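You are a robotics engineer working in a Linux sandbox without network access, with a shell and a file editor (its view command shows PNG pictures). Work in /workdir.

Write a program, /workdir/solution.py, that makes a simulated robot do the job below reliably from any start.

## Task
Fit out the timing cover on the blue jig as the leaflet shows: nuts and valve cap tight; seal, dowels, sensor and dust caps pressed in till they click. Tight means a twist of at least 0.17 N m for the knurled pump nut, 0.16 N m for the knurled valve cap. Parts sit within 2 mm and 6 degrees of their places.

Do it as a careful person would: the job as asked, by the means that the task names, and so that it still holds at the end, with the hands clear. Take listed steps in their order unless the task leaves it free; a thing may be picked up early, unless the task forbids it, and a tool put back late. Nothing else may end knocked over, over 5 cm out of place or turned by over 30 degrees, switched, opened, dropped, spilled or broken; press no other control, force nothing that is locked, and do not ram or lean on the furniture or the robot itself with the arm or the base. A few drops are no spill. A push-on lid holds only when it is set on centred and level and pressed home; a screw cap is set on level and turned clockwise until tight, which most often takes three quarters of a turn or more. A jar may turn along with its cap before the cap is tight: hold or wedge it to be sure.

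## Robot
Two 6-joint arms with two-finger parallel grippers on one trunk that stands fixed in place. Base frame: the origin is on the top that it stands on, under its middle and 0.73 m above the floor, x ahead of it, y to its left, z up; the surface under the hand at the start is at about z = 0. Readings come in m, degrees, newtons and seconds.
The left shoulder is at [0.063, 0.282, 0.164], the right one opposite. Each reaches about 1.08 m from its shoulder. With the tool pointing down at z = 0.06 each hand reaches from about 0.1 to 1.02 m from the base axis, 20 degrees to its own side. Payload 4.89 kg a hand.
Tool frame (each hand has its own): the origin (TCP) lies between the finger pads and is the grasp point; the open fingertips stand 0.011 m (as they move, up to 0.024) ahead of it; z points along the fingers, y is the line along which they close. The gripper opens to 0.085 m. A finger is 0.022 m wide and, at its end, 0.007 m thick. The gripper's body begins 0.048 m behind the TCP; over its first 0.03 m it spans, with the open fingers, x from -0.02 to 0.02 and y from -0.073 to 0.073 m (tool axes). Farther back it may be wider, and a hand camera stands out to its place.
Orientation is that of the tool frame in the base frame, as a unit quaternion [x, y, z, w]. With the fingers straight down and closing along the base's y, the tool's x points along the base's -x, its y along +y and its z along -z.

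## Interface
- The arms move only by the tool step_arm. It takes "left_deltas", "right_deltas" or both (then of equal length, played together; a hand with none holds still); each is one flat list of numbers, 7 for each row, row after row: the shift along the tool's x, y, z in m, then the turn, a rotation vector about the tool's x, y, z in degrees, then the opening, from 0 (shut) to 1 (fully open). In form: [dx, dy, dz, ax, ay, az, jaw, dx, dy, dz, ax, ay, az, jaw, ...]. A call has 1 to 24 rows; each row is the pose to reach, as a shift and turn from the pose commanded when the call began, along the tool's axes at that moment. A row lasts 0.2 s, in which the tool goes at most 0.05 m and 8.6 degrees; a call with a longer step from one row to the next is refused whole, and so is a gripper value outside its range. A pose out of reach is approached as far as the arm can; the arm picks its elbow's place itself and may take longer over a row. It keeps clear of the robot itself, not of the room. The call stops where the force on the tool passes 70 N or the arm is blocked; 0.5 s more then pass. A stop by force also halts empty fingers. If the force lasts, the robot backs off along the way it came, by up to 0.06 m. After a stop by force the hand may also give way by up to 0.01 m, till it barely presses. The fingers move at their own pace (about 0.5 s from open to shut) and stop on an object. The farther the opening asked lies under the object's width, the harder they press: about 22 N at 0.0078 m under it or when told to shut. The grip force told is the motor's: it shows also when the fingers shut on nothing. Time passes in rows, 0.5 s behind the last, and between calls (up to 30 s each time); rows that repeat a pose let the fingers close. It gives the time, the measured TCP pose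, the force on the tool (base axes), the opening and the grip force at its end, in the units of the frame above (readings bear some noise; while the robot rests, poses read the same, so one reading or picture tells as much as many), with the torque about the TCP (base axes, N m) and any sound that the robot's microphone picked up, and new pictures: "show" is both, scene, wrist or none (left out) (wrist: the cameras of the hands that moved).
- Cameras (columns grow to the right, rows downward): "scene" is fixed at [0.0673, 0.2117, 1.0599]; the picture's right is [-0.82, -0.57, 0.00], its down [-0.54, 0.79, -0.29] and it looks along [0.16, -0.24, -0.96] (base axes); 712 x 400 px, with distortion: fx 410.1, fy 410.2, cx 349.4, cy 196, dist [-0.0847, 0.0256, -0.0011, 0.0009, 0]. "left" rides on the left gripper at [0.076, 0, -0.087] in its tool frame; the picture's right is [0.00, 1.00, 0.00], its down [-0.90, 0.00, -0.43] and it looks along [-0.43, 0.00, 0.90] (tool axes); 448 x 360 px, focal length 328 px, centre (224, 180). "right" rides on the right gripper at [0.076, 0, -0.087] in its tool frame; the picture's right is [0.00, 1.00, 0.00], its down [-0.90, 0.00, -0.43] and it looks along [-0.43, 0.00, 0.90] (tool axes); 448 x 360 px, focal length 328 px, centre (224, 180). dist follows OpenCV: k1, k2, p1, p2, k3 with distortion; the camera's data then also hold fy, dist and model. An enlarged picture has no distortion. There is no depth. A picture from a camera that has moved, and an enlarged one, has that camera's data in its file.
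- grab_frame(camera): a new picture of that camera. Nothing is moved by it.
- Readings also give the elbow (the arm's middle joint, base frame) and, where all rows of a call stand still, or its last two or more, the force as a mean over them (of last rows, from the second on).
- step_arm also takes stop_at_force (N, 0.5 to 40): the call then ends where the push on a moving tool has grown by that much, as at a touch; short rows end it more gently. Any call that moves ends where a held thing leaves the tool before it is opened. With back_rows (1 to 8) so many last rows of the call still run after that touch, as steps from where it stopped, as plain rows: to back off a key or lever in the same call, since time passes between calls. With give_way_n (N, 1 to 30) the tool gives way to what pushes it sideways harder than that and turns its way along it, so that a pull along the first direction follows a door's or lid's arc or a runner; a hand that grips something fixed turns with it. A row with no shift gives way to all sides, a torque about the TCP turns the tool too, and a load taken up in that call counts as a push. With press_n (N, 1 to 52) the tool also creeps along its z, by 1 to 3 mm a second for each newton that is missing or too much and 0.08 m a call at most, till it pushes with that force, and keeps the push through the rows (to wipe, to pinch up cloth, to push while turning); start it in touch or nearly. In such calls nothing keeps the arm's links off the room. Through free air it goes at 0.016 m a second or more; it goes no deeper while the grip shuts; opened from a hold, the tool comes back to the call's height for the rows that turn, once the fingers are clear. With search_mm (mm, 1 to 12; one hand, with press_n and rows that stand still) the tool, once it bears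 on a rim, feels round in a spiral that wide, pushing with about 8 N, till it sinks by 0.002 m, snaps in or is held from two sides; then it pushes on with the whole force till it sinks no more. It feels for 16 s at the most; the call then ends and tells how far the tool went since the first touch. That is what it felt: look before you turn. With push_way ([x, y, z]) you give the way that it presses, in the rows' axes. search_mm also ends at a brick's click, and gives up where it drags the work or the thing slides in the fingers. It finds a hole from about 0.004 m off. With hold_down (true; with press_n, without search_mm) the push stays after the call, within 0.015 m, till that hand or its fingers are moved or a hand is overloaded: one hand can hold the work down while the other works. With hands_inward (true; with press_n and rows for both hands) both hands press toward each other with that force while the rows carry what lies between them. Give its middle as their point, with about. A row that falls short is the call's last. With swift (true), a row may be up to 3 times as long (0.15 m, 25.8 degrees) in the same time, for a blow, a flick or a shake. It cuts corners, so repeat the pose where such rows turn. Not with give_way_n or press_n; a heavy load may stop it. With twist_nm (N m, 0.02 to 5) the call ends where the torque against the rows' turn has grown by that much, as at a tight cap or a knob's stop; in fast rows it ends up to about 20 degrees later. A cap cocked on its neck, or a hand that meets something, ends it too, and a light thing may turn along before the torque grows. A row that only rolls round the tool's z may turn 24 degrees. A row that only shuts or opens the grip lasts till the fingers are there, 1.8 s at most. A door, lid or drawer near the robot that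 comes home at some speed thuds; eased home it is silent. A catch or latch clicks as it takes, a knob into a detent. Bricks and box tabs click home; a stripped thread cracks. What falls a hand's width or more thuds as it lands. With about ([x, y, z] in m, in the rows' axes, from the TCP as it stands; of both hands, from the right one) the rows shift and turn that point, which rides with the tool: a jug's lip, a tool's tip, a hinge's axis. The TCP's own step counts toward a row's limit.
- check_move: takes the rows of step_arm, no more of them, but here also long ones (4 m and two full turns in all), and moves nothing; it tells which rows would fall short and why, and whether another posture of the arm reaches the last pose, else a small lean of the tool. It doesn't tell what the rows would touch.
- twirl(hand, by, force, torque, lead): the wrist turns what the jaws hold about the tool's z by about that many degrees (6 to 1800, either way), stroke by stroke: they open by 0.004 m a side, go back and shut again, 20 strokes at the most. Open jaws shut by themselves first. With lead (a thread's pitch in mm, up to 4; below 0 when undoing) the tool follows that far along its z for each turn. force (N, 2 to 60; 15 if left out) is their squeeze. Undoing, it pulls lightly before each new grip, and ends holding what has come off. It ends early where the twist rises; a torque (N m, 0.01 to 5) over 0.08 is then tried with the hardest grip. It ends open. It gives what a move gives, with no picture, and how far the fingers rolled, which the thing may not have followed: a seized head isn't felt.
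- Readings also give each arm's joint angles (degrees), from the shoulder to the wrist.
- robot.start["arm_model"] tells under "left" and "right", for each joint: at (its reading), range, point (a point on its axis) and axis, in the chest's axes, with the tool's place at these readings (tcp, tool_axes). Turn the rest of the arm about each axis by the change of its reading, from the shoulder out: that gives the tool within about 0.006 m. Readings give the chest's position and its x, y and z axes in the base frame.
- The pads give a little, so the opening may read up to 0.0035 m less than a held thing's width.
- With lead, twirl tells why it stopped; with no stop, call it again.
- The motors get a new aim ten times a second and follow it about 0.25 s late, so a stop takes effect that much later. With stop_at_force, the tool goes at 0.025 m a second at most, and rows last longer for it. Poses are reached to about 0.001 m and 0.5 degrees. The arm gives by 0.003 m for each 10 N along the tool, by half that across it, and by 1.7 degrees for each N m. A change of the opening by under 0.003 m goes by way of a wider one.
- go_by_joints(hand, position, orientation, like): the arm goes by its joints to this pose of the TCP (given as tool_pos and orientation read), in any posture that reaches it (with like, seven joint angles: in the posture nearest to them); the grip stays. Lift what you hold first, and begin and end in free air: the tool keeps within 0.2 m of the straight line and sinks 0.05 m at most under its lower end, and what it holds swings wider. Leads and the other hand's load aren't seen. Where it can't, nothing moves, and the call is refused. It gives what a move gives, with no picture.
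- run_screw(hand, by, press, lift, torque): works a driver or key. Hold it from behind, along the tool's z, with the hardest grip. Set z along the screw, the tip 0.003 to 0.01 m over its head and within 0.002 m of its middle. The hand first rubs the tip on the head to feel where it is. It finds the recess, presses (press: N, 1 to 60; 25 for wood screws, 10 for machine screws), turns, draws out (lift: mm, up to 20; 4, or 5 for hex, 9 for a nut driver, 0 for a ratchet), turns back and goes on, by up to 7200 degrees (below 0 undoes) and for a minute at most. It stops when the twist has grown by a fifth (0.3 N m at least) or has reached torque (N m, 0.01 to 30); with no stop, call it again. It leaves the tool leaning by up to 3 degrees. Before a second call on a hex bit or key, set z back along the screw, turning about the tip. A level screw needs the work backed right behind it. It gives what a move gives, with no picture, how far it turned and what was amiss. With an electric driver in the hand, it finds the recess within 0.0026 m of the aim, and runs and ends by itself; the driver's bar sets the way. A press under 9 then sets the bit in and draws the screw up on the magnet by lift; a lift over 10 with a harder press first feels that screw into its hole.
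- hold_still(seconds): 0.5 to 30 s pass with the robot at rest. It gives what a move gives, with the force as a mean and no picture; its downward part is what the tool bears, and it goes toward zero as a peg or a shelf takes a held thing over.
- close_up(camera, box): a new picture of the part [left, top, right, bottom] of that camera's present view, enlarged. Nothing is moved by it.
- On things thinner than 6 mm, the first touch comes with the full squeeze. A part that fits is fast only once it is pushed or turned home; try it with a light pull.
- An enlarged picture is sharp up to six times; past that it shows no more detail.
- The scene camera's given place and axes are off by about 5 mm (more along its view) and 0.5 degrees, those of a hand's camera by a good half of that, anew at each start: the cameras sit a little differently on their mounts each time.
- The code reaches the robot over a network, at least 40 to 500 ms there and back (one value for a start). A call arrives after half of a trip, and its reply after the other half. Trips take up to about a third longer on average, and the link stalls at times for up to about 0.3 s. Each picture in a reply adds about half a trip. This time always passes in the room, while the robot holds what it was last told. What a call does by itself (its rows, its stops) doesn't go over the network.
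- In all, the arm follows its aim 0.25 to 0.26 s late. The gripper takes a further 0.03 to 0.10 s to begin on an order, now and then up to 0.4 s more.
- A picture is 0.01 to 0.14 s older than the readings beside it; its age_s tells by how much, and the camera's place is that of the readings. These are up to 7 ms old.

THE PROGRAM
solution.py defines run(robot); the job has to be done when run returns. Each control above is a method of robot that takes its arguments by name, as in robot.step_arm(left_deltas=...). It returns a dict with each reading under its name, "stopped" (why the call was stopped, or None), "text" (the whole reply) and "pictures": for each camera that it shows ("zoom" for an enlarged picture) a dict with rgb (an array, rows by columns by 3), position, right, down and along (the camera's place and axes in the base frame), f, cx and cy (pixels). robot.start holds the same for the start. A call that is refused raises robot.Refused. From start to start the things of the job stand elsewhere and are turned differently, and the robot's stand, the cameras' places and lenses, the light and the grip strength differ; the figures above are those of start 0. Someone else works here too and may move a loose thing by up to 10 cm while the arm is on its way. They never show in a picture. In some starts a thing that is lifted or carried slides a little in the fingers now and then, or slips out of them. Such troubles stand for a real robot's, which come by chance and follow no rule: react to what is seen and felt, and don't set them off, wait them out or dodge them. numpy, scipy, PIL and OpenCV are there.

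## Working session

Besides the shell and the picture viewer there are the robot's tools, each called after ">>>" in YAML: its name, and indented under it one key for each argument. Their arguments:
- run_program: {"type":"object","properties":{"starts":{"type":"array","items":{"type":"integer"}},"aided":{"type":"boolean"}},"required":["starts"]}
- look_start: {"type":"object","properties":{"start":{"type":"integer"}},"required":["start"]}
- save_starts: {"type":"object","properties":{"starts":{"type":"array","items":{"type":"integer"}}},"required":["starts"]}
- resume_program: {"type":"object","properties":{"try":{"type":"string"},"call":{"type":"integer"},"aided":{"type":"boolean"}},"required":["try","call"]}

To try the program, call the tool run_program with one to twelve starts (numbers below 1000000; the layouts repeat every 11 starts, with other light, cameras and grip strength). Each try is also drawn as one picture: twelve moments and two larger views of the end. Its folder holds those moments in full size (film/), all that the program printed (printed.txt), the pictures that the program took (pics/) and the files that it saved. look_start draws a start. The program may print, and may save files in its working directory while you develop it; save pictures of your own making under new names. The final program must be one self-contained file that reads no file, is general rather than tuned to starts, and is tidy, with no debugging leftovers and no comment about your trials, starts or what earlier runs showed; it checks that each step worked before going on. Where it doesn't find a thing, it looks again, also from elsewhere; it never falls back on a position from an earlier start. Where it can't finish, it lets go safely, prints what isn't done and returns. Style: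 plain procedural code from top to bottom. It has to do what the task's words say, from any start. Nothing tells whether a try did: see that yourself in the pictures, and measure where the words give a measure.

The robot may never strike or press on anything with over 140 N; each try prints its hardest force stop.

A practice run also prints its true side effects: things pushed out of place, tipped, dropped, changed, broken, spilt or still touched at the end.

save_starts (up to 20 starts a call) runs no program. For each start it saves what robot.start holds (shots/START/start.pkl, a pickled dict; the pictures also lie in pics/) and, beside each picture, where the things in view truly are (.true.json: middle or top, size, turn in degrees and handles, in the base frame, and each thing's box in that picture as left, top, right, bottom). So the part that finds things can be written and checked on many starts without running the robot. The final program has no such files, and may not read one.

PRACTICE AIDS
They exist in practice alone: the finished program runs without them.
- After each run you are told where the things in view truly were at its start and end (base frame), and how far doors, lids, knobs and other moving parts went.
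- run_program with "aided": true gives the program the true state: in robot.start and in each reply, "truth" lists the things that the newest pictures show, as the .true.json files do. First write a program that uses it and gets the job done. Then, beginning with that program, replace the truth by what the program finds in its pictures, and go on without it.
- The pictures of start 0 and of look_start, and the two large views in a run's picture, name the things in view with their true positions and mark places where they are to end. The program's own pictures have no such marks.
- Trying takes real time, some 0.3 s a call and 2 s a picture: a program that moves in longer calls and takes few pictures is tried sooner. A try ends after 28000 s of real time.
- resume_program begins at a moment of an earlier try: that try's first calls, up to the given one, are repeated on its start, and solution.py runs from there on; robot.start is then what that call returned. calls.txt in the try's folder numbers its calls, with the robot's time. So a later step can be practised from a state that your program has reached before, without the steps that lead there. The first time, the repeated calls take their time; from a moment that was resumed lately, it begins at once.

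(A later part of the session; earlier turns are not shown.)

```bash
cd /workdir && cat src/30_vision.py
```

```text
# ---------------------------------------------------------------------------------------------------- pictures

def project(view, points):
    """Pixel positions (x, y) of points in a view."""
    local = (points - view["camera"][:3, 3]) @ view["camera"][:3, :3]
    return local[..., :2] / np.maximum(local[..., 2:], 1e-3) * view["f"] + view["centre"] - 0.5


def sample(image, pixels):
    """The image's values at pixel positions; zero outside it."""
    count = pixels.size // 2
    grid = np.zeros((count // 256 + 1, 256, 2), np.float32)
    grid.reshape(-1, 2)[:count] = np.clip(pixels, -9, 9999).reshape(-1, 2)
    values = cv2.remap(image, grid, None, cv2.INTER_LINEAR)
    return values.reshape(grid.size // 2, -1)[:count].reshape(pixels.shape[:-1] + image.shape[2:])


def open_mask(view, width, balls):
    """1 where neither the fingers nor the robot's own body fill the picture."""
    coarse = (np.stack(np.meshgrid(*[np.arange(n // 8) for n in PICTURE]), -1) + 0.5) * 8
    rays = unit(np.dstack([(coarse - view["centre"]) / view["f"], np.ones(coarse.shape[:2])]))
    centres = moved(inverse(view["camera"]), balls[:, :3])
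    ahead = rays @ centres.T
    blocked = ((ahead > 0) & ((centres ** 2).sum(1) - ahead ** 2 < balls[:, 3] ** 2)).any(2)
    mask = cv2.resize(np.float32(~blocked), tuple(PICTURE.tolist()), interpolation=cv2.INTER_NEAREST)
    for box in finger_boxes(width) + finger_boxes(width - 2 * MM):
        corners = project(view, moved(view["tool"], list(itertools.product(*box))))
        cv2.fillConvexPoly(mask, cv2.convexHull(np.int32(np.clip(corners, -9999, 9999))), 0)
    return mask


def calibrated(job, view):
    """The view with what is now known of its camera's true mounting, lens and colour cast."""
    lens = job["lens"][view["hand"]]
    return dict(view, camera=view["tool"] @ lens["mount"], f=view["given f"] * lens["scale"], grey=lens["grey"])


def bench_grey(views, heights):
    """The colour that the bare bench has in some views."""
    points = map_points(heights[::10, ::10], 10 * MM)
    points = points[(points[..., 2] == 0) & (points[..., 0] > 0) & (points[..., 0] < 0.6)]
    colours = np.vstack([sample(view["rgb"], project(view, points[in_sight(view, points, heights)])) for view in views])
    return np.median(colours[np.ptp(np.log(colours + 1), axis=1) < 0.35], axis=0)


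def colour_match(rgb, grey, colour):
    """How well each pixel agrees with one of COLOURS, from 0 to 1."""
    logs = np.log((rgb + 3) / (grey + 3))
    features = (logs[..., 0] - logs[..., 1], logs[..., 1] - logs[..., 2], logs.max(-1))
    margin = np.min([np.minimum(value - low, high - value) for value, (low, high) in zip(features, COLOURS[colour])], 0)
    return np.clip(0.5 + margin / 0.12, 0, 1).astype(np.float32)


def patch_of(view, point, radius, grain):
    """The piece of a view around a point, with pixels no finer than grain, and its edges; None if not in view.

    "edges" holds each pixel's squared contrast as a vector at twice the edge's angle; "marks" is the same, scaled so
    that any clear edge counts about 1.
    """
    depth = (point - view["camera"][:3, 3]) @ view["camera"][:3, 2]
    if depth < 0.03:
        return None
    middle, half = project(view, point), radius / depth * view["f"] + 4
    low, high = np.clip([middle - half, middle + half], 0, PICTURE).astype(int)
    scale = min(depth / view["f"] / grain, 1.0)
    if (high - low).min() * scale < 12:
        return None
    rgb, mask = (cv2.resize(view[key][low[1]:high[1], low[0]:high[0]], None, fx=scale, fy=scale,
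                            interpolation=cv2.INTER_AREA) for key in ("rgb", "open"))
    if rgb.shape[:2] == (high[1] - low[1], high[0] - low[0]):
        scale = 1.0
    tones = cv2.GaussianBlur(np.sqrt(rgb / view["grey"] + 0.05), (0, 0), 0.6)
    dx, dy = (cv2.Scharr(tones, -1, *order, scale=1 / 32) for order in ((1, 0), (0, 1)))
    edges = np.dstack([(dx * dx - dy * dy).sum(2), 2 * (dx * dy).sum(2)])
    energy = (dx * dx + dy * dy).sum(2, keepdims=True)
    floor = np.clip(20 * np.percentile(energy, 25), 0.014 ** 2, 0.035 ** 2)
    return dict(view, rgb=rgb, open=mask, f=view["f"] * scale, centre=(view["centre"] - low) * scale,
                edges=edges, marks=np.float32(edges / (energy + floor)), grain=depth / view["f"] / scale)


def patches_of(views, point, radius, grain):
    return [patch for patch in (patch_of(view, point, radius, grain) for view in views) if patch]


def in_sight(view, points, heights):
    """Which points show in a view: inside the picture and hidden neither by the robot nor by the height map."""
    steps = np.array([4, 8, 12, 17, 23, 30, 40, 55, 80, 120, 170, 230]) * MM
    path = points[:, None] + unit(view["camera"][:3, 3] - points)[:, None] * steps[:, None]
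    hidden = (path[..., 2] + 2 * MM < heights[cells_of(path)]).any(1)
    return ~hidden & (sample(view["open"], project(view, points)) > 0.99)


# ------------------------------------------------------------------------------------------------ fitting edges

@functools.cache
def aspect_of(name, bearing, slant, away):
    """What a part turns to an eye in its own frame: edge pieces (middles, runs, which are outline) and face points."""
    shape = shape_of(name)
    eye = shape["middle"] + moved(turn(Z, bearing) @ turn(Y, slant), away * Z)
    edges, faces = shape["edges"], shape["surface"][:300]
    facing = np.einsum("nkc,nc->nk", edges[:, 2:], eye - edges[:, 0]) > 0
    outline = facing[:, 0] != facing[:, 1]
    chosen = np.flatnonzero(outline | shape["creases"] & facing[:, 0])
    chosen = chosen[is_exposed(shape, edges[chosen, 0], eye)]
    faces = faces[(shape["normals"][:300] * unit(eye - faces)).sum(1) > 0.35]
    return edges[chosen, 0], edges[chosen, 1], outline[chosen], faces[is_exposed(shape, faces, eye)]


def aspect_in(view, name, pose):
    """The aspect that a part at a pose turns to a camera, in the base frame."""
    eye = moved(inverse(pose), view["camera"][:3, 3]) - shape_of(name)["middle"]
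    bearing = math.degrees(math.atan2(eye[1], eye[0]))
    own = bearing % PARTS[name]["repeat"] if "repeat" in PARTS[name] else 0
    pose = pose @ turn(Z, bearing - own)
    points, runs, outline, faces = aspect_of(name, 10 * round(own / 10), 3 * round(angle_between(eye, Z) / 3),
                                             1.5 ** round(math.log(np.linalg.norm(eye), 1.5)))
    return moved(pose, points), runs @ pose[:3, :3].T, outline, moved(pose, faces)


def drawn(view, points, runs):
    """Pixel position, unit normal and length of each edge piece."""
    pixels = project(view, points)
    along = project(view, points + runs) - pixels
    return pixels, unit(along[:, ::-1] * (1, -1)), np.linalg.norm(along, axis=1)


def doubled(normals):
    return np.column_stack([normals[:, 0] ** 2 - normals[:, 1] ** 2, 2 * normals[:, 0] * normals[:, 1]])


def nearest_edges(patch, pixels, normals, reach):
    """For each drawn piece, how far along its normal the likeliest edge in the picture lies, and how clear it is."""
    offsets = np.arange(-math.ceil(2 * reach) - 1, math.ceil(2 * reach) + 2) / 2
    line = pixels[:, None] + offsets[:, None] * normals[:, None]
    strength, marks = (np.maximum(np.einsum("nkc,nc->nk", sample(patch[key], line), doubled(normals)), 0)
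                       for key in ("edges", "marks"))
    strength = ndimage.gaussian_filter1d(np.sqrt(strength), 0.8, axis=1, mode="nearest")
    before, here, after = strength[:, :-2], strength[:, 1:-1], strength[:, 2:]
    marks = marks[:, 1:-1] * ((here > before) & (here >= after))
    best = np.arange(len(pixels)), (marks * np.sqrt(here) * np.exp(-(offsets[1:-1] / reach) ** 2)).argmax(1)
    between = 0.25 * (after - before)[best] / np.maximum((2 * here - before - after)[best], 1e-9)
    return offsets[1:-1][best[1]] + np.clip(between, -0.25, 0.25), marks[best]


def match_edges(patch, points, runs, worth, reach, slide):
    """Matches edge pieces, each of some worth, to a picture, after sliding them together to where they fit best.

    Gives for each piece its miss in pixels, that miss's weight, the pixels gained for each metre that the piece moves,
    its length, and how well an edge bears it out once the slide is allowed for.
    """
    pixels, normals, lengths = drawn(patch, points, runs)
    offsets = np.array(list(itertools.product(range(-slide, slide + 1), repeat=2)))
    marks = np.einsum("snc,nc->sn", sample(patch["marks"], pixels + offsets[:, None]), doubled(normals))
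    offset = offsets[(np.maximum(marks, 0) ** 2 @ (lengths * worth) * (1 - 0.005 * abs(offsets).sum(1))).argmax()]
    misses, clarity = nearest_edges(patch, pixels + offset, normals, reach)
    weights = worth * clarity ** 2 * np.minimum(lengths, 4) / 4
    rest = misses
    for _ in range(3):
        pull = normals.T * weights / (1 + (2 * rest / reach) ** 2)
        rest = misses - normals @ np.linalg.solve(pull @ normals + np.eye(2), pull @ misses)
    local = moved(inverse(patch["camera"]), points)
    slopes = np.column_stack([normals, -(normals * local[:, :2]).sum(1) / local[:, 2]]) * patch["f"] / local[:, 2:]
    return (misses + normals @ offset, weights / (1 + (2 * rest / reach) ** 2), slopes @ patch["camera"][:3, :3].T,
            lengths, clarity * np.exp(-(rest / 1.3) ** 2))


def fit_pose(name, pose, patches, heights, reaches, prior=None):
    """Moves a pose till the part's edges lie on those in the pictures.

    The prior is a pose and a matrix that turns the departure from it (shift, turn) into standard deviations.
    Each picture may be off sideways by a little on its own.
    """
    size = 6 + 3 * len(patches)
    for reach in reaches:
        middle = middle_of(name, pose)
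        normal = np.diag([(8 * MM) ** -2] * 3 + [0.25 ** -2] * 3 + [(0.3 * MM) ** -2] * (size - 6))
        right = np.zeros(size)
        for k, patch in enumerate(patches):
            points, runs, outline, _ = aspect_in(patch, name, pose)
            worth = in_sight(patch, points, heights) * np.where(outline, 1, 0.4)
            misses, weights, slopes, *_ = match_edges(patch, points, runs, worth, reach, 3)
            rows = np.zeros((len(points), size))
            rows[:, :6] = np.hstack([slopes, np.cross(points - middle, slopes)])
            rows[:, 6 + 3 * k:9 + 3 * k] = slopes
            normal += (rows.T * weights) @ rows
            right += (rows.T * weights) @ misses
        if prior:
            departure = np.r_[middle - middle_of(name, prior[0]), rotation_of(pose @ inverse(prior[0]))]
            normal[:6, :6] += prior[1].T @ prior[1]
            right[:6] -= prior[1].T @ prior[1] @ departure
        step = np.linalg.solve(normal, right)
        pose = shift(step[:3]) @ about(middle, spin(step[3:6])) @ pose
    return pose


def likeness(name, pose, patches, heights):
    """How well the pictures bear out a part at a pose: about 1 for the part itself, under 0.5 for chance."""
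    sums = np.zeros(6)
    for patch in patches:
        points, runs, outline, faces = aspect_in(patch, name, pose)
        shown = in_sight(patch, points, heights)
        *_, lengths, hits = match_edges(patch, points, runs, shown * np.where(outline, 1, 0.4), 2,
                                        min(round(0.8 * MM / patch["grain"]), 3))
        shown = shown * lengths
        faces = faces[in_sight(patch, faces, heights)]
        tint = colour_match(sample(patch["rgb"], project(patch, faces)), patch["grey"], PARTS[name]["colour"])
        sums += [shown @ (hits * outline), shown @ ((hits - 0.3) * ~outline), shown @ outline, lengths @ outline,
                 tint.sum(), len(tint)]
    found, detail, shown, whole, tinted, faces = sums
    shown = max(shown, 0.3 * whole, 1)
    return (found + 0.2 * detail) / shown * min(0.4 + tinted / max(faces, 1), 1)


@functools.cache
def attitudes(name, upright):
    """The ways in which a part may stand, or also lie, as turns about its middle."""
    part = PARTS[name]
    yaws = range(0, part["repeat"], 10) if "repeat" in part else [0]
    tilts = [(0, 1), (17, 6), (33, 10), (52, 14), (70, 18), (90, 20), (110, 18), (150, 10), (165, 6), (180, 1)]
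    tilts = tilts[:1 if upright else 2 if part.get("repeat") == 360 else 6 if part.get("reversible") else None]
    return [turn(np.r_[axis, 0], tilt) @ turn(Z, yaw) @ shift(-shape_of(name)["middle"])
            for tilt, count in tilts for axis in circle(0, 0, 1, count) for yaw in yaws]


def rough_poses(name, view, spot, spread, upright, count):
    """The best few poses of a part near a spot, from sliding its drawings over one picture."""
    shape = shape_of(name)
    patch = patch_of(view, spot, spread + 1.2 * shape["radius"], shape["radius"] / 18)
    if patch is None:
        return []
    slide = int(spread / patch["grain"]) + 1
    bins = np.float32(doubled(circle(0, 0, 1, 16)[:8]))
    layers = cv2.GaussianBlur(cv2.dilate(np.maximum(patch["marks"] @ bins.T, 0) ** 2, np.ones((3, 3))), (0, 0), 0.8)
    tint = colour_match(patch["rgb"], patch["grey"], PARTS[name]["colour"])
    layers = np.moveaxis(np.dstack([layers - 0.5 * layers.mean(2, keepdims=True), tint]), 2, 0)
    layers = np.pad(layers * patch["open"], [(0, 0)] + [(2 * slide + 1,) * 2] * 2)
    windows = np.lib.stride_tricks.sliding_window_view(layers, (2 * slide + 1,) * 2, axis=(1, 2))
    limit, found = np.array(windows.shape[2:0:-1]) - 1, []
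    for attitude in attitudes(name, upright):
        pose = shift(spot) @ attitude
        points, runs, outline, faces = aspect_in(patch, name, pose)
        pixels, normals, lengths = drawn(patch, points, runs)
        share = np.cumsum(lengths * np.where(outline, 1, 0.2))
        chosen = np.searchsorted(share, (np.arange(64) + 0.5) / 64 * share[-1])
        x, y = np.clip(np.rint(pixels[chosen]).astype(int) + slide + 1, 0, limit).T
        scores = windows[(doubled(normals[chosen]) @ bins.T).argmax(1), y, x].mean(0)
        x, y = np.clip(np.rint(project(patch, faces[:24])).astype(int) + slide + 1, 0, limit).T
        scores = scores * np.minimum(0.3 + windows[8, y, x].sum(0) / max(len(x), 1), 1)
        row, column = np.unravel_index(scores.argmax(), scores.shape)
        aside = patch["camera"][:3, :2] @ (column - slide, row - slide) * patch["grain"]
        found.append((scores.max() + 0.04 * (abs(attitude[2, 2]) > 0.999), shift(aside) @ pose))
    poses = []
    for score, pose in sorted(found, key=lambda entry: -entry[0]):
        if score > 0.25 and len(poses) < count and not any(is_alike(name, pose, other, 5 * MM, 35) for other in poses):
            poses.append(pose)
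    return poses


def is_alike(name, a, b, apart, degrees):
    axes = (0, 2) if PARTS[name].get("repeat") == 360 else (2,)
    return (distance(middle_of(name, a), middle_of(name, b)) < apart
            and all(angle_between(a[:3, k], b[:3, k]) < degrees for k in axes))


def hover_of(name, pose, heights):
    """How far a part floats over the height map (below zero: sinks into it), forgiving a little at steps."""
    points = moved(pose, shape_of(name)["surface"][:600])
    gaps = [gap_under(heights, points + offset) for offset in level_points(circle(0, 0, 3, 6), 0)]
    return float(np.clip(0, min(gaps), max(gaps)))


def levelled(name, pose, heights):
    """The pose made exactly level if it nearly is, or has to be because the ground under it is flat; else None."""
    up = Z if pose[2, 2] > 0 else -Z
    flat = np.ptp(heights[cells_of(moved(pose, shape_of(name)["surface"][:600] * (1.1, 1.1, 1)))]) < MM
    if angle_between(pose[:3, 2], up) < (20 if flat else 2.5):
        return about(middle_of(name, pose), swing(pose[:3, 2], up)) @ pose
    return None


def locate(name, views, heights, spot, spread, fine=False, upright=False):
    """The likeliest sighting of a part that rests near a spot."""
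    shape = shape_of(name)
    around = spot + level_points(circle(0, 0, (shape["radius"] + spread / 2) / MM, 8), 10)
    shown = [in_sight(view, around, heights).mean() for view in views]
    order = np.argsort([distance(view["camera"][:3, 3], spot) - share for view, share in zip(views, shown)])
    views = [views[k] for k in order if shown[k] > 0.2][:3]
    extent = spread + shape["radius"] + 10 * MM
    guesses = [(view, pose) for view in views[:2]
               for pose in rough_poses(name, view, spot, spread, upright, 1 if upright else 4 if fine else 2)]
    coarse = patches_of(views, spot, extent, shape["radius"] / 25) if guesses else []
    sharp = patches_of(views, spot, extent, shape["radius"] / 60) if fine else coarse
    best, tried = dict(name=name, pose=shift(spot), score=0.0), []
    for view, pose in guesses:
        ray = unit(middle_of(name, pose) - view["camera"][:3, 3])
        slides = np.arange(-45, 46, 2)[:, None] * MM * ray
        points = moved(pose, shape["surface"][:200]) + slides[:, None]
        pose = shift(slides[((points[..., 2] < heights[cells_of(points)]).mean(1) > 0.02).argmax()]) @ pose
        pose = fit_pose(name, pose, coarse, heights, (5, 3, 2) if upright else (5, 4, 3, 2, 2))
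        if any(is_alike(name, pose, other, MM, 4) for other in tried):
            continue
        tried.append(pose)
        pose = fit_pose(name, pose, sharp, heights, (4, 3, 2, 2) if fine else ())
        level = levelled(name, pose, heights)
        if level is not None:
            pose = fit_pose(name, level, sharp, heights, (2, 1.5), (level, np.diag([0, 0, 0, 1e4, 1e4, 0])))
        unrest = max(abs(hover_of(name, pose, heights)) - 3 * MM, 0)
        score = likeness(name, pose, sharp, heights) - min(unrest / (60 * MM), 0.25) - 0.04 * (level is None)
        if score > best["score"]:
            best = dict(name=name, pose=pose, score=score)
    return best


# ------------------------------------------------------------------------------------------ the jig and the boards

def mosaic(views, images, z, cell):
    """What the images show on the level z, as a map; NaN where no view reaches."""
    points = map_points(blank_map(cell) + z, cell)
    total, count = blank_map(cell), blank_map(cell)
    for view, image in zip(views, images):
        pixels = project(view, points)
        total += sample(image * view["open"], pixels)
        count += sample(view["open"], pixels)
    return np.where(count > 0.5, total / np.maximum(count, 0.5), np.nan).astype(np.float32)


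def best_placement(evidence, cell, figures, yaws):
    """The pose at which some weighted outlines gather the most evidence, and the share of the most possible."""
    half = int(max(np.linalg.norm(outline, axis=1).max() for outline, _ in figures) * MM / cell) + 1
    best = (-np.inf, None)
    for yaw in yaws:
        kernel = np.zeros((2 * half + 1,) * 2, np.float32)
        for outline, weight in figures:
            corners = moved(turn(Z, yaw), level_points(outline, 0))[:, 1::-1] / cell + half
            cv2.fillPoly(kernel, [np.int32(corners * 16)], weight, shift=4)
        scores = cv2.filter2D(np.nan_to_num(evidence), -1, kernel / abs(kernel).sum(), borderType=cv2.BORDER_CONSTANT)
        if scores.max() > best[0]:
            place = MAP_CORNER + np.array(np.unravel_index(scores.argmax(), scores.shape)) * cell
            best = (scores.max(), shift(np.r_[place, 0]) @ turn(Z, yaw))
    return best


def pieces_of(rings):
    """Middles and runs of the pieces of some closed rings."""
    starts, ends = np.vstack(rings), np.vstack([np.roll(ring, -1, axis=0) for ring in rings])
    return (starts + ends) / 2, ends - starts


def fit_flat(pose, rings, views, reaches):
    """Slides and turns level outlines on the bench till they lie on the edges in the pictures."""
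    points, runs = pieces_of(rings)
    patches = patches_of(views, pose[:3, 3], 0.3, 1.3 * MM)
    for reach in reaches:
        normal, right = np.diag([0.02 ** -2, 0.02 ** -2, 0.1 ** -2]), np.zeros(3)
        for patch in patches:
            placed = moved(pose, points)
            shown = sample(patch["open"], project(patch, placed))
            misses, weights, slopes, *_ = match_edges(patch, placed, runs @ pose[:3, :3].T, shown, reach, 0)
            rows = np.column_stack([slopes[:, :2], np.cross(placed - pose[:3, 3], slopes)[:, 2]])
            normal += (rows.T * weights) @ rows
            right += (rows.T * weights) @ misses
        step = np.linalg.solve(normal, right)
        pose = shift(np.r_[step[:2], 0]) @ pose @ spin(Z * step[2])
    return pose


def boss_rings():
    return [level_points(circle(x, y, radius, 20 + 2 * int(radius)), top)
            for x, y, top, *radii in BOSSES for radius in radii]


def find_cover(views):
    """The cover's pose from the blue that the jig shows around it, or None."""
    blue = mosaic(views, [colour_match(view["rgb"], view["grey"], "pale blue") for view in views], 20 * MM, 5 * MM)
    frame = np.array(JIG) + 25 * np.sign(JIG)
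    share, pose = best_placement(2 * blue - 1, 5 * MM, [(frame, -0.5), (JIG, 1), (COVER, -0.5)], range(0, 360, 3))
    if share < 0.5:
        return None
    pose = fit_flat(pose, [level_points(subdivided(JIG, 5), JIG_TOP), level_points(subdivided(COVER, 5), COVER_TOP)],
                    views, (8, 6, 4))
    return fit_flat(pose, boss_rings(), views, (4, 3, 3, 2))


def find_boards(views, cover):
    """The poses of the pale boards beside the jig."""
    pale = [np.clip(np.log((view["rgb"] / view["grey"]).min(2) + 0.01) / 0.15 - 1.6, -1, 1) for view in views]
    evidence = mosaic(views, pale, BOARD_TOP * MM, 5 * MM)
    points = map_points(blank_map(5 * MM), 5 * MM)
    boards = []
    while len(boards) < 3:
        evidence[ground_map(cover, boards)[cells_of(points)] > 0] = -1
        frame = np.array(BOARD) + 20 * np.sign(BOARD)
        share, pose = best_placement(evidence, 5 * MM, [(frame, -2), (BOARD, 1)], range(0, 180, 3))
        if share < 0.5:
            break
        boards.append(fit_flat(pose, [level_points(subdivided(BOARD, 5), BOARD_TOP)], views, (6, 4, 3, 2, 2)))
    return boards


def fit_lens(lens, cover, views):
    """Adjusts a camera's mounting and the cover's pose together; also gives the share of the cover's edges met."""
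    points, runs = pieces_of(boss_rings())
    mount, scale, share = lens["mount"], lens["scale"], 0.0
    firmness = np.array([1, 1, 0.2 * MM, 0.0005, 0.0005, 1] + [5 * MM] * 3 + [0.01] * 3 + [0.003]) ** -2.0
    for grain, reach, slide in [(1.2, 3, 10)] * 3 + [(1.2, 2, 2)] * 2 + [(0.6, 3, 0), (0.6, 2, 0)] + [(0.3, 1.5, 0)] * 3:
        error = inverse(MOUNT) @ mount
        departure = np.r_[0, 0, cover[2, 3], np.cross(Z, cover[:3, 2]), error[:3, 3], rotation_of(error), scale - 1]
        normal, right, met = np.diag(firmness), -firmness * departure, []
        placed = moved(cover, points)
        posed = [dict(view, camera=view["tool"] @ mount, f=view["given f"] * scale) for view in views]
        for patch in patches_of(posed, moved(cover, Z * COVER_TOP * MM), 0.4, grain * MM):
            shown = sample(patch["open"], project(patch, placed)) > 0.99
            misses, weights, slopes, _, hits = match_edges(patch, placed, runs @ cover[:3, :3].T, shown, reach, slide)
            local, local_slopes = moved(inverse(patch["camera"]), placed), slopes @ patch["camera"][:3, :3]
            rows = np.column_stack([slopes, np.cross(placed - cover[:3, 3], slopes), -local_slopes,
                                    -np.cross(local, local_slopes), (local_slopes * local)[:, :2].sum(1)])
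            normal += (rows.T * weights) @ rows
            right += (rows.T * weights) @ misses
            met.extend((hits * (abs(misses) < 2))[shown])
        step = np.linalg.solve(normal, right)
        cover = shift(step[:3]) @ about(cover[:3, 3], spin(step[3:6])) @ cover
        mount, scale, share = mount @ shift(step[6:9]) @ spin(step[9:12]), scale + step[12], sum(met) / max(len(met), 1)
    return dict(lens, mount=mount, scale=scale), cover, share


# ------------------------------------------------------------------------------------------------ spotting parts

def likely_spots(views, heights, wanted):
    """For each colour, the places near the wanted points where a part of it may lie, the most striking first.

    Coloured parts show by their colour; black and steel ones by edges that the height map does not explain.
    """
    cell = 2 * MM
    region = blank_map(cell)
    region[cells_of(wanted, cell)] = 1
    region = cv2.dilate(region, np.ones((21, 21))) > 0
    points = map_points(heights[::2, ::2], cell)
    padded = cv2.dilate(heights, np.ones((11, 11)))
    smooth = (padded == cv2.erode(heights, np.ones((11, 11))))[::2, ::2]
    sums = {colour: np.zeros((2,) + region.shape, np.float32) for colour in {part["colour"] for part in PARTS.values()}}
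    for view in views:
        framed = region & (sample(view["open"], project(view, points)) > 0)
        busy = (patch_of(view, moved(view["camera"], 0.4 * Z), 1.0, 0.1 * MM)["marks"] ** 2).sum(2) ** 2
        busy = sample(busy, project(view, points[framed]))
        bare = smooth[framed] & in_sight(view, points[framed], padded)
        raised = points[framed] + 12 * MM * Z
        rgb, shown = sample(view["rgb"], project(view, raised)), in_sight(view, raised, heights)
        for colour, total in sums.items():
            evidence = (busy, bare) if colour in GREYS else (colour_match(rgb, view["grey"], colour), shown)
            total[:, framed] += evidence[0] * evidence[1], evidence[1]
    spots = {}
    for colour, (total, count) in sums.items():
        heat = cv2.GaussianBlur(total / np.maximum(count, 1), (0, 0), 4)
        peaks = (heat == cv2.dilate(heat, np.ones((15, 15)))) & (heat > 0.05)
        spots[colour] = (points + 12 * MM * Z)[peaks][np.argsort(-heat[peaks])[:50]]
    return spots


def nooks(heights, wanted):
    """The wanted points that lie too close to a step for a grey part there to stand out."""
    steps = cv2.dilate(heights, np.ones((31, 31))) - heights
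    return wanted[steps[cells_of(wanted)] > 5 * MM] + 12 * MM * Z


def spot_parts(names, views, heights, wanted, known, mistaken):
    """Likely sightings of the named parts near the wanted points, other than the known parts and past mistakes.

    Parts that stand upright in the open are sought first, and the rest only while some are missing.
    """
    spots, found = likely_spots(views, heights, wanted), []
    for (upright, hidden), name in itertools.product([(True, False), (False, False), (True, True), (False, True)],
                                                     sorted(set(names), key=search_order)):
        colour = PARTS[name]["colour"]
        if sum(part["name"] == name and part["score"] > PROVEN for part in found) >= names.count(name):
            continue
        for spot in nooks(heights, wanted) if hidden else spots[colour]:
            taken = known + [part for part in found if part["score"] > SURE]
            if any(covers(part, spot, 8 * MM) for part in taken) or not shows_colour(views, heights, spot, colour):
                continue
            part = locate(name, views, heights, spot, 8 * MM + 0.8 * shape_of(name)["radius"], upright=upright)
            twins = [other for other in found if other["name"] == name and overlap(part, other)]
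            if (part["score"] > max([LIKELY] + [other["score"] for other in twins])
                    and not any(overlap(part, other) for other in taken)
                    and not any(other["name"] == name and overlap(part, other) for other in mistaken)):
                found = without(found, twins) + [part]
    return found


def shows_colour(views, heights, spot, colour):
    around = spot + np.vstack([level_points(circle(0, 0, radius, 12), 0) for radius in (3, 8, 14)])
    return any(colour_match(sample(view["rgb"], project(view, around[in_sight(view, around + 15 * MM * Z, heights)])),
                            view["grey"], colour).sum() > 2 for view in views)


def without(parts, unwanted):
    return [part for part in parts if not any(part is other for other in unwanted)]


def search_order(name):
    """Coloured parts come before grey ones and large before small, as a piece of one may look like another."""
    return PARTS[name]["colour"] in GREYS, -shape_of(name)["radius"]


def covers(part, point, margin):
    """Whether a part lies within a margin of a point, seen from above."""
    points = moved(part["pose"], shape_of(part["name"])["surface"][:500])
    return np.linalg.norm((points - point)[:, :2], axis=1).min() < margin


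def overlap(a, b):
    """Whether two sightings claim much the same piece of the bench."""
    hulls = [cv2.convexHull(np.float32(moved(part["pose"], shape_of(part["name"])["surface"][:500])[:, :2] / MM))
             for part in (a, b)]
    return cv2.intersectConvexConvex(*hulls)[0] > 0.3 * min(cv2.contourArea(hull) for hull in hulls)
```

```bash
cd /workdir && cat src/40_looking.py src/50_planning.py src/60_job.py; cat dev/trace.py dev/lib.py dev/layouts.py
```

```text
# ------------------------------------------------------------------------------------------------------ looking

def view_from(job, hand, tool, focal=FOCAL, centre=PICTURE / 2):
    """What is known of a hand camera's view at a pose of the tool, short of the picture."""
    view = calibrated(job, {"hand": hand, "tool": tool, "given f": focal, "centre": centre})
    joints = joints_for(hand, tool)
    arm = arm_at(hand, job["joints"][hand] if joints is None else joints)[1]
    return dict(view, open=open_mask(view, job["width"][hand], np.vstack([arm[arm[:, 4] <= 4, :4], body_beside(job, hand)])))


def take_view(job, hand, point=None, radius=None):
    """A picture from a hand's camera: all of its view, or an enlargement of what lies within a radius of a point."""
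    if radius is None:
        picture = call(job, "grab_frame", camera=hand)["pictures"][hand]
    else:
        view = view_from(job, hand, job["tool"][hand])
        half = np.clip(FOCAL * radius / moved(inverse(view["camera"]), point)[2] / PICTURE[1], 1 / 12, 1 / 2) * PICTURE
        middle = np.clip(project(view, point), half, PICTURE - half)
        box = np.rint(np.r_[middle - half, middle + half]).astype(int).tolist()
        picture = call(job, "close_up", camera=hand, box=box)["pictures"]["zoom"]
    camera = np.eye(4)
    camera[:3] = np.column_stack([picture[key] for key in ("right", "down", "along", "position")])
    job["tool"][hand] = shift(camera[:3, 3]) @ spin(rotation_of(camera)) @ inverse(MOUNT)
    view = view_from(job, hand, job["tool"][hand], picture["f"], np.array([picture["cx"], picture["cy"]]))
    return dict(view, rgb=np.float32(picture["rgb"]))


def aimed(point, yaw, pitch, away):
    """The tool's pose when its camera looks at a point from some way away, at a pitch from straight down."""
    attitude = turn(Z, yaw) @ turn(Y, angle_between(MOUNT[:3, 2], Z) - pitch) @ DOWN
    return shift(point - moved(attitude @ MOUNT, away * Z)) @ attitude


def chart(job):
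    """Brings the maps up to date: the ground with the fitted parts, and the airspace well above everything."""
    job["fixed"] = with_parts(job["ground"], job["fitted"])
    job["airspace"] = np.maximum(cv2.dilate(with_parts(job["fixed"], job["loose"]), np.ones((25, 25))) + 0.015, 0.07)


def use(job, hand):
    """Gets the other arm out of the way."""
    park(job, other_hand(hand))
    return hand


def look_at(job, hand, point, radius, earlier):
    """An enlarged view of a point from close by, from another side than the earlier views; None if there is none."""
    around = point + level_points(circle(0, 0, radius / MM / 2, 8), 4)
    points, options = riding_points(job, hand), []
    for yaw, pitch, away in itertools.product(range(0, 360, 20), (-10, 8, 25, 42, 55), (0.2, 0.28)):
        tool = aimed(point, yaw, pitch, away)
        if is_clear(job, hand, tool, points, job["airspace"]):
            apart = min([angle_between((tool @ MOUNT)[:3, 2], point - view["camera"][:3, 3]) for view in earlier] + [42])
            options.append((effort(job["joints"][hand], joints_for(hand, tool)) + 15 * away - 0.25 * apart
                            + 0.02 * abs(pitch - 25), tool))
    options = [(cost - 12 * in_sight(view_from(job, hand, tool), around, job["fixed"]).mean(), tool)
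               for cost, tool in sorted(options, key=lambda option: option[0])[:60]]
    for _, tool in sorted(options, key=lambda option: option[0])[:8]:
        if travel(job, hand, tool):
            return take_view(job, hand, point, radius)
    return None


def nearest_hands(job, point):
    return sorted(job["hands"], key=lambda hand: distance(moved(MIRROR[hand], ARM_BASE), point))


def look_down_on(job, point):
    """A wide view of a point from high above it, or None."""
    hand = use(job, nearest_hands(job, point)[0])
    heading = point - moved(MIRROR[hand], ARM_BASE)
    for pitch in (0, 20):
        if travel(job, hand, aimed(point, math.degrees(math.atan2(heading[1], heading[0])), pitch, 0.5)):
            view = take_view(job, hand)
            job["lens"][hand]["grey"] = bench_grey([view], blank_map())
            return calibrated(job, view)
    return None


def find_jig(job):
    """Sweeps the bench from the middle outward till the cover shows; gives its pose, or None."""
    views = []
    for x, y in itertools.product((0.35, 0.5), (-0.12, 0.12, 0.45, -0.45, 0.8, -0.8)):
        views += filter(None, [look_down_on(job, np.array([x, y, 0]))])
        cover = find_cover(views)
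        if cover is not None:
            if distance(cover[:2, 3], (x, y)) > 0.08:
                views += filter(None, [look_down_on(job, cover[:3, 3])])
            return find_cover(views)
    return None


def bench_points(job):
    """A grid of the places where a part may lie."""
    points = map_points(job["fixed"][::20, ::20], 20 * MM).reshape(-1, 3)
    x, y, z = moved(inverse(job["station"]), points).T / MM
    feet = np.min([np.hypot(*(points[:, :2] / MM - foot[:2]).T) - foot[3] for foot in FEET], 0)
    return points[(BENCH_DEPTH[0] < x) & (x < BENCH_DEPTH[1]) & (BENCH_SIDES[0] < y) & (y < BENCH_SIDES[1])
                  & (feet > 5) & ((x < LEAFLET_FOOT) | (z < BOARD_TOP + 1))]


def sweep(job, hand, wanted, views):
    """Adds wide views from one hand till each wanted point that it can see has been seen from two sides."""
    targets, options = wanted + 10 * MM * Z, []
    set_jaw(job, use(job, hand), FULL_WIDTH)
    for spot, yaw, pitch in itertools.product(np.unique(np.rint(wanted[:, :2] / 0.1), axis=0) * 0.1,
                                              range(0, 360, 45), (5, 30)):
        tool = aimed(np.r_[spot, 0], yaw, pitch, 0.33)
        if is_clear(job, hand, tool, riding_points(job, hand), job["airspace"]):
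            options.append((tool, joints_for(hand, tool), sight_lines(job, view_from(job, hand, tool), targets)))
    lines = [sight_lines(job, view, targets) for view in views] + [0 * targets]
    while options:
        cosines = np.einsum("anc,bnc->nab", lines, lines)
        unseen, settled = ~cosines.any((1, 2)), ((cosines != 0) & (cosines < 0.95)).any((1, 2))
        mean = unit(np.sum(lines, 0))
        gains = np.array([line.any(1) @ (unseen + 0.4 * (~settled & ((line * mean).sum(1) < 0.94)))
                          for *_, line in options])
        if gains.max() < 4:
            break
        tool, *_ = options.pop((gains / [3 + effort(job["joints"][hand], option[1]) for option in options]).argmax())
        if travel(job, hand, tool):
            views.append(take_view(job, hand))
            lines.append(sight_lines(job, views[-1], targets))


def sight_lines(job, view, points):
    """The direction from which a view shows each point well; zero where it does not."""
    lines = points - view["camera"][:3, 3]
    framed = (abs(project(view, points) - PICTURE / 2) < PICTURE / 2 - 18).all(1)
    good = framed & in_sight(view, points, job["fixed"]) & (np.linalg.norm(lines, axis=1) < 0.45)
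    return unit(lines) * good[:, None]


def calibrate(job, hand, views):
    """Finds how a hand's camera sits, and where the cover is for that arm, from views all round the cover."""
    cover, views = job["station"], [view for view in views if view["hand"] == hand]
    for _ in range(2):
        for x, y, roll, pitch in CALIBRATION_VIEWS:
            tools = [aimed(moved(cover, level_points([(x, y)], COVER_TOP)[0]), yaw, pitch, 0.2) for yaw in range(0, 360, 15)]
            tools = [tool for tool in tools if is_clear(job, hand, tool, riding_points(job, hand), job["airspace"])]
            tools.sort(key=lambda tool: abs(joints_for(hand, tool)[5] - math.radians(roll)))
            if any(travel(job, hand, tool) for tool in tools[:3]):
                views.append(take_view(job, hand))
        job["lens"][hand]["grey"] = bench_grey(views, job["fixed"])
        lens, cover, share = fit_lens(job["lens"][hand], cover, [calibrated(job, view) for view in views])
        if share > 0.55:
            job["lens"][hand], job["cover"][hand] = lens, cover
            break
    return views


def survey(job, wanted):
    """Looks over some points of the bench, each with the nearer hand, and notes the boards and loose parts there."""
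    views = []
    for hand in sorted(job["hands"], key=lambda hand: -effort(job["joints"][hand], PARKED)):
        own = wanted[[nearest_hands(job, point)[0] == hand for point in wanted]]
        if len(own):
            sweep(job, hand, own, views)
        if hand not in job["cover"]:
            views = [view for view in views if view["hand"] != hand] + calibrate(job, use(job, hand), views)
    job["hands"] = list(job["cover"])
    views = [calibrated(job, view) for view in views]
    if job["boards"] is None and job["hands"]:
        job["station"] = job["cover"][nearest_hands(job, job["station"][:3, 3])[0]]
        job["boards"] = find_boards(views, job["station"])
        job["ground"] = ground_map(job["station"], job["boards"])
    job["loose"] = [part for part in job["loose"] if cdist([part["pose"][:2, 3]], wanted[:, :2]).min() > 0.02]
    chart(job)
    names = [name for name, *_ in STEPS]
    for part in job["fitted"] + [part for part in job["loose"] if part["score"] > PROVEN]:
        if part["name"] in names:
            names.remove(part["name"])
    job["loose"] += spot_parts(names, views, job["fixed"], wanted, job["loose"], job["mistaken"] + job["fitted"])
    chart(job)


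def inspect(job, hand, sighting):
    """Looks closely at a sighting and replaces it with what is there; None if that is no such part."""
    name, spot = sighting["name"], middle_of(sighting["name"], sighting["pose"])
    radius, views, part = shape_of(name)["radius"], [], dict(score=0)
    job["jaw"][use(job, hand)] = FULL_WIDTH
    for count in range(3):
        views += filter(None, [look_at(job, hand, spot, radius + 14 * MM, views)])
        if count and len(views) > 1:
            part = dict(locate(name, views, job["fixed"], spot, 14 * MM, fine=True), hand=hand, views=views)
            if not LIKELY - 0.1 < part["score"] < SURE:
                break
    proven = part["score"] > PROVEN
    gone = [sighting] + [other for other in job["loose"] if proven and overlap(part, other)]
    job["loose"] = without(job["loose"], gone) + [part] * proven
    job["mistaken"] += [sighting] * (not proven and sighting["score"] < SURE)
    chart(job)
    return part if proven else None


def find(job, name):
    """A loose part of a kind, seen from close by; where it is gone, looks around that place and then everywhere."""
    for reach in (0, 0.14, 2.0):
        wanted = bench_points(job)
        wanted = wanted[np.linalg.norm((wanted - job["last seen"].get(name, 0.9 * X))[:, :2], axis=1) < reach]
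        if len(wanted):
            survey(job, wanted)
        for sighting in sorted(job["loose"], key=lambda part: -part["score"]):
            if sighting["name"] == name:
                part = inspect(job, nearest_hands(job, sighting["pose"][:3, 3])[0], sighting)
                if part:
                    return part
                if sighting["score"] > PROVEN:
                    job["last seen"][name] = sighting["pose"][:3, 3]
    return None


# ----------------------------------------------------------------------------------------------------- planning

@functools.cache
def grips_of(name):
    """The ways to hold a part, the best first; each has the tool's pose in the part's frame.

    The fingers always close across the part's axis. At a pitch of 0 they point along it, from the top.
    """
    part, shape = PARTS[name], shape_of(name)
    width, low, high = np.array(part["band"]) * MM
    band, usual = np.linspace(low, high, 50)[:, None] * Z, (low + high) / 2 - part["tips"] * MM
    grips = []
    for pitch, aside, deeper in itertools.product(range(-165, 181, 15), (0, 4, -4, 8, -8), np.arange(-15, 19, 1.5)):
        tips = shift((low + high) / 2 * Z) @ turn(Y, pitch) @ DOWN @ shift((aside * MM, 0, usual + deeper * MM))
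        x, _, z = moved(inverse(tips), band).T
        contact = ((abs(x) < FINGER[0][0]) & (z < 0)).mean() * (high - low) / MM
        x, y, z = moved(inverse(tips), shape["surface"][:3000]).T
        fouled = ((abs(x) < FINGER[0][0] + MM) & (z < MM) & (abs(y) > width / 2 + 0.7 * MM)).any()
        if contact > 2 and not fouled and z.min() > -FINGER[2][2] and (pitch or deeper <= 0):
            cost = 0.3 * max(9 - contact, 0) ** 2 + 0.15 * abs(deeper) + 0.4 * abs(aside) + 0.2 * abs(pitch) + 8 * bool(pitch)
            grips.append(dict(tool=tips @ shift(-tips_ahead(width) * Z), pitch=pitch, contact=contact, cost=cost))
    return sorted(grips, key=lambda grip: grip["cost"])


def cramping(maps, points):
    """The cost of how near some points come to anything; infinite where they touch."""
    return next((cost for cost, heights in maps if gap_under(heights, points) > 0.7 * MM), math.inf)


def stances(job, hand, name, frame, grip, maps):
    """The turns about a frame's z at which the hand can reach in with a grip (the tool's pose in that frame)."""
    width, found = PARTS[name]["band"][0] * MM, {}
    shut = hand_points(round(width, 3))
    for azimuth in PARTS[name].get("azimuths", range(0, 360, 10)):
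        tool = frame @ turn(Z, azimuth) @ grip
        lean = angle_between(tool[:3, 2], -Z)
        if lean > 56 or cramping(maps[-1:], moved(tool, shut)) == math.inf:
            continue
        costs = {}
        for opening, cost in ((width + 14 * MM, 0), (width + 5 * MM, 3)):
            points = hand_points(round(opening, 3))
            swept = np.vstack([shut] + [points - back * Z for back in (0, 0.01, 0.025, 0.045)])
            costs[opening] = cost + cramping(maps, moved(tool, swept)) + 0.1 * lean
        opening = min(costs, key=costs.get)
        points = hand_points(round(opening, 3))
        if costs[opening] < math.inf and is_clear(job, hand, tool, points, maps[-1][1]):
            found[azimuth] = dict(tool=tool, joints=joints_for(hand, tool), opening=opening, cost=costs[opening])
    return found


def free_spots(job, hand, name, near):
    """A few bare places on the bench, handy for a hand, where a part can be put down."""
    size = 2 * int(shape_of(name)["radius"] / MM + 25) + 1
    heights = cv2.dilate(with_parts(job["fixed"], job["loose"]), np.ones((size, size)))
    points = bench_points(job)
    reach = np.linalg.norm(points - moved(MIRROR[hand], ARM_BASE), axis=1)
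    points = points[(heights[cells_of(points)] == 0) & (reach > 0.33) & (reach < 0.65) & (abs(points[:, 0] - 0.36) < 0.22)]
    spots = []
    for point in sorted(points, key=lambda point: distance(point, near)):
        if len(spots) < 3 and all(distance(point, spot) > 0.08 for spot in spots):
            spots.append(point)
    return spots


def seat_stances(job, hand, name, seat, grip, maps):
    """The stances in which a grip brings a part to its seat, or as near above it as the part may be let go."""
    for drop in range(0, PARTS[name]["drop"] + 1):
        found = stances(job, hand, name, shift(drop * MM * Z) @ seat, grip["tool"], maps)
        if PARTS[name]["fix"] == "screw":
            found = {azimuth: stance for azimuth, stance in found.items()
                     if all((azimuth - more) % 360 in found for more in range(10, 70, 10))}
        if found:
            return {azimuth: dict(stance, drop=drop * MM) for azimuth, stance in found.items()}
    return {}


def bench_stances(job, hand, name, spots, grip, maps):
    """The stances in which a grip puts a part down upright or, if that takes too much lean, on its side."""
    attitude = turn(Y, -90 * np.sign(grip["pitch"]) * (abs(grip["pitch"]) > 50))
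    points = moved(attitude, shape_of(name)["surface"])
    resting = shift(-np.r_[points[:, :2].mean(0), points[:, 2].min()]) @ attitude
    for spot in spots:
        found = stances(job, hand, name, shift(spot), resting @ grip["tool"], maps)
        if found:
            return found
    return {}


def plans_for(job, part, place):
    """Ways to take a part and put it in its place on the cover or, failing that or a place, on the bench; best first."""
    name, plans = part["name"], []
    heights = with_parts(job["fixed"], without(job["loose"], [part]))
    maps = [(cost, cv2.dilate(heights, cv2.getStructuringElement(cv2.MORPH_ELLIPSE, (2 * room + 1,) * 2)))
            for room, cost in ((5, 0), (3, 2), (2, 5), (1, 12))]
    flips = (0, 180) if PARTS[name].get("reversible") else (0,)
    spots = {hand: free_spots(job, hand, name, part["pose"][:3, 3]) for hand in job["hands"]}
    for grip, hand, flip in itertools.product(grips_of(name), job["hands"], flips):
        if plans and grip["cost"] > min(plan["cost"] for plan in plans):
            break
        pose = part["pose"] @ about(shape_of(name)["middle"], turn(Y, flip))
        takes = stances(job, hand, name, pose, grip["tool"], maps)
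        puts = seat_stances(job, hand, name, seat_of(job, hand, place), grip, maps) if takes and place else {}
        cost, repeat = grip["cost"] + 6 * (hand != part["hand"]), PARTS[name].get("repeat", 10)
        if takes and not puts and (abs(grip["pitch"]) < 50 or pose[2, 2] < -0.5):
            puts = bench_stances(job, hand, name, spots[hand], grip, maps)
            cost, repeat = cost + 15, 10
        for azimuth, take in takes.items():
            options = [(put["cost"] + 0.5 * effort(take["joints"], put["joints"]), turned)
                       for turned, put in puts.items() if (turned - azimuth) % repeat == 0]
            if options:
                total = cost + take["cost"] + min(options)[0] + 0.3 * effort(job["joints"][hand], take["joints"])
                plans.append(dict(hand=hand, grip=grip, take=take, put=puts[min(options)[1]], cost=total,
                                  held=inverse(take["tool"]) @ pose))
    return sorted(plans, key=lambda plan: plan["cost"])


def seat_of(job, hand, place):
    return job["cover"][hand] @ shift(np.array(place) * MM)


# ------------------------------------------------------------------------------------------------------ the job

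def new_job(robot):
    """Everything that the program knows, as it is at the start."""
    job = {"robot": robot, "hands": list(HANDS), "tool": {}, "joints": {}, "width": {},
           "jaw": dict.fromkeys(HANDS, FULL_WIDTH), "held": dict.fromkeys(HANDS),
           "lens": {hand: dict(mount=MOUNT, scale=1.0, grey=None) for hand in HANDS}, "cover": {}, "boards": None,
           "loose": [], "fitted": [], "mistaken": [], "last seen": {}, "airspace": blank_map() + 0.3}
    noted(job, robot.start)
    return job


def run(robot):
    job = new_job(robot)
    job["station"] = find_jig(job)
    job["hands"] = [hand for hand in HANDS if distance(moved(MIRROR[hand], ARM_BASE), job["station"][:3, 3]) < 0.8]
    job["ground"] = ground_map(job["station"], [])
    chart(job)
    survey(job, bench_points(job))
    for sighting in list(job["loose"]):
        inspect(job, nearest_hands(job, sighting["pose"][:3, 3])[0], sighting)


# ---- development only: records calls and traces functions
import pickle as _pk, time as _tm, traceback as _tb
_LOG=[]; _TXT=[]; _JOB={}; _T=[0.0]
def _fmt(v):
    if isinstance(v,dict) and 'name' in v and 'pose' in v:
        return f"<{v['name']} {v.get('score',0):.2f} {np.round(middle_of(v['name'],v['pose'])*1000,1).tolist()} T{angle_between(v['pose'][:3,2],Z):.1f}>"
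    if isinstance(v,dict) and 'take' in v:
        return f"<plan {v['hand']} pitch{v['grip']['pitch']} contact{v['grip']['contact']:.1f} cost{v['cost']:.1f} take{v['take']['cost']:.1f} put{v['put']['cost']:.1f} drop{v['put'].get('drop')}>"
    if isinstance(v,dict): return '<view>' if 'camera' in v else '{}'
    if isinstance(v,np.ndarray): return str(np.round(np.r_[v[:3,3]*1000,angle_between(v[:3,2],Z)],1).tolist()) if v.shape==(4,4) else str(np.round(v,4).tolist()) if v.size<7 else f'a{v.shape}'
    if isinstance(v,(list,tuple)):
        n=2 if v and isinstance(v[0],dict) and 'name' not in v[0] else 25
        return '['+', '.join(_fmt(x) for x in v[:n])+(f' ..{len(v)}' if len(v)>n else '')+']'
    if isinstance(v,(float,np.floating)): return f'{v:.4f}'
    return str(v)
def _say(*a): _TXT.append(f"[{len(_LOG)-1} {_T[0]:.0f}s] "+' '.join(_fmt(x) for x in a))
def _light(v):
    if isinstance(v,dict): return {k:_light(x) for k,x in v.items() if k not in('robot','airspace','ground','fixed','views','rgb','open')}
    if isinstance(v,(list,tuple)): return type(v)(_light(x) for x in v[:40])
    return v
_EV=[]
def _trace(name):
    f=globals()[name]
    def g(*a,**k):
        n=len(_LOG); t=_tm.process_time(); before=_light(_JOB.get('job',{}))
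        if name in _ENTER: _say('>>',name,*[x for x in a if x is not _JOB.get('job')])
        r=f(*a,**k)
        if name=='new_job': _JOB['job']=r; return r
        _say(name,*[x for x in a if x is not _JOB.get('job') and name not in('spot_parts','fit_lens')],'->',r,f'(from {n}, cpu {_tm.process_time()-t:.1f})')
        _EV.append((name,n,len(_LOG),before,_light([x for x in a if x is not _JOB.get('job') and not(isinstance(x,np.ndarray) and x.size>1e5)]),_light(r)))
        return r
    globals()[name]=g
class _Rec:
    def __init__(s,robot): s.r=robot; s.start=robot.start; s.Refused=robot.Refused; _LOG.append(('start',{},robot.start,0))
    def __getattr__(s,n):
        f=getattr(s.r,n)
        def g(**k):
            t=_tm.time()
            try: r=f(**k)
            except s.Refused as e:
                _LOG.append((n,k,{'text':'REFUSED '+str(e),'stopped':None},0)); _say('REFUSED',n,str(e)); raise
            _LOG.append((n,k,r,_tm.time()-t)); _T[0]=r.get('t',_T[0])
            if n=='check_move' and 'fall short' in r['text']: _say('   check:',r['text'][:170])
            elif n not in('check_move','grab_frame','close_up'):
                extra=[l for l in r['text'].split('\n') if not l.startswith(('t:','left_','right_','chest','left joints','right joints'))]
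                hand=k.get('hand') or ('left' if 'left_deltas' in k else 'right')
                opts={a:b for a,b in k.items() if 'deltas' not in a and a!='swift'}
                if extra or opts: _say('  ',n,str(opts)[:90],np.array(r[hand+'_tool_pos']),'F',np.array(r[hand+'_contact_force']),'Tz',r[hand+'_torque'][2],'w',r[hand+'_gripper_width'],' | '.join(extra).replace("the force on the tool changed by as much as was asked; the commanded pose now lies on the row's line, as far along as the tool got",'touch')[:330])
            return r
        return g
_ENTER=('fit_step',)
for _n in 'new_job find_jig fit_lens find_boards spot_parts inspect plans_for pick_up check_hold set_in put_down press_home screw_home is_seated fit_step'.split():
    if _n in globals(): _trace(_n)
_run=run
def run(robot):
    try: (globals().get('_dev') or _run)(_Rec(robot))
    except Exception: _say(_tb.format_exc()); print(_tb.format_exc()[-700:])
    finally:
        _pk.dump(_LOG,open('log.pkl','wb')); _pk.dump(_EV,open('events.pkl','wb')); open('trace.txt','w').write('\n'.join(_TXT)+'\n')
"""Loads src/*.py into one module S; helpers to turn logs into views."""
import glob,types,pickle,time,sys
import numpy as np,cv2
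from util import sheet
from layouts import NAMES,layout
S=types.ModuleType('S')
for f in sorted(glob.glob('/workdir/src/[0-9]*.py')):
    exec(compile(open(f).read(),f,'exec'),S.__dict__)
MM=S.MM
def load(run): return pickle.load(open(f'/workdir/runs/{run}/log.pkl','rb'))
def oldviews(run):
    log=load(run); job=dict(tool={},joints={},width={},lens={h:dict(mount=S.MOUNT,scale=1.0,grey=None) for h in S.HANDS}); out=[]
    for n,k,r,_ in log:
        S.noted(job,r)
        if n in('grab_frame','close_up') and k['camera']!='scene':
            hand=k['camera']; p=list(r['pictures'].values())[0]
            C=np.eye(4); C[:3]=np.column_stack([p['right'],p['down'],p['along'],p['position']])
            v={'hand':hand,'tool':C@S.inverse(S.MOUNT),'given f':p['f'],'f':p['f'],'centre':np.array([p['cx'],p['cy']]),'camera':C,'rgb':np.float32(p['rgb']),'thing':k.get('thing'),'zoom':n=='close_up'}
            arm=S.arm_at(hand,job['joints'][hand])[1]
            v['open']=S.open_mask(v,job['width'][hand],np.vstack([arm[arm[:,4]<=4,:4],S.body_beside(job,hand)]))
            out.append(v)
    return job,out
def overlay(view,parts,centre,radius,size=220,gain=None):
    """Crop around centre with the parts' edges drawn."""
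    c=S.project(view,centre); depth=(centre-view['camera'][:3,3])@view['camera'][:3,2]; h=radius/max(depth,.02)*view['f']; k=size/2/h
    M=np.array([[k,0,size/2-.5-k*c[0]],[0,k,size/2-.5-k*c[1]]])
    g=gain or 120/np.mean(view['grey'])
    im=np.uint8(np.clip(cv2.warpAffine(view['rgb'],M,(size,size),flags=cv2.INTER_CUBIC)*g,0,255))
    for name,pose in parts:
        pts,runs,outl,_=S.aspect_in(view,name,pose)
        for p,o in zip(S.project(view,pts)@M[:,:2].T+M[:,2],outl):
            if 0<=p[0]<size-1 and 0<=p[1]<size-1: im[int(p[1]+.5),int(p[0]+.5)]=(0,255,0) if o else (255,0,255)
    return im
import json,glob,pickle
NAMES={'pump liner':'pump liner','pump rotor':'pump rotor','pump flange':'pump flange','chain guide':'chain guide','valve piston':'valve piston','valve spring':'valve spring','crank seal':'crank seal','crank sensor':'crank sensor','knurled valve cap':'valve cap','blued dowel':'dowel','dust cap':'dust cap','knurled pump nut':'pump nut'}
def layout(k):
    th={}
    for s in range(k%11,20,11):
        for f in glob.glob(f'/workdir/shots/{s}/pics/*.true.json'):
            for t in json.load(open(f))['things']:
                if not any(o['name']==t['name'] and sum(abs(a-b) for a,b in zip(o['centre'],t['centre']))<0.012 for o in th.values()):
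                    th[len(th)]=t
    return [t for t in th.values() if t['name'] in NAMES or t['name'] in('parts board','leaflet')]
if __name__=='__main__':
    for k in range(11):
        L=layout(k)
        print(k,len(L),' | '.join(f"{NAMES.get(t['name'],t['name']).split()[-1] if t['name']!='dust cap' else 'dust'} {t['centre'][0]*1000:.0f},{t['centre'][1]*1000:.0f}"+(f" T{t['tilt']}" if t.get('tilt',0)>2 else '') for t in sorted(L,key=lambda t:t['name'])))
```

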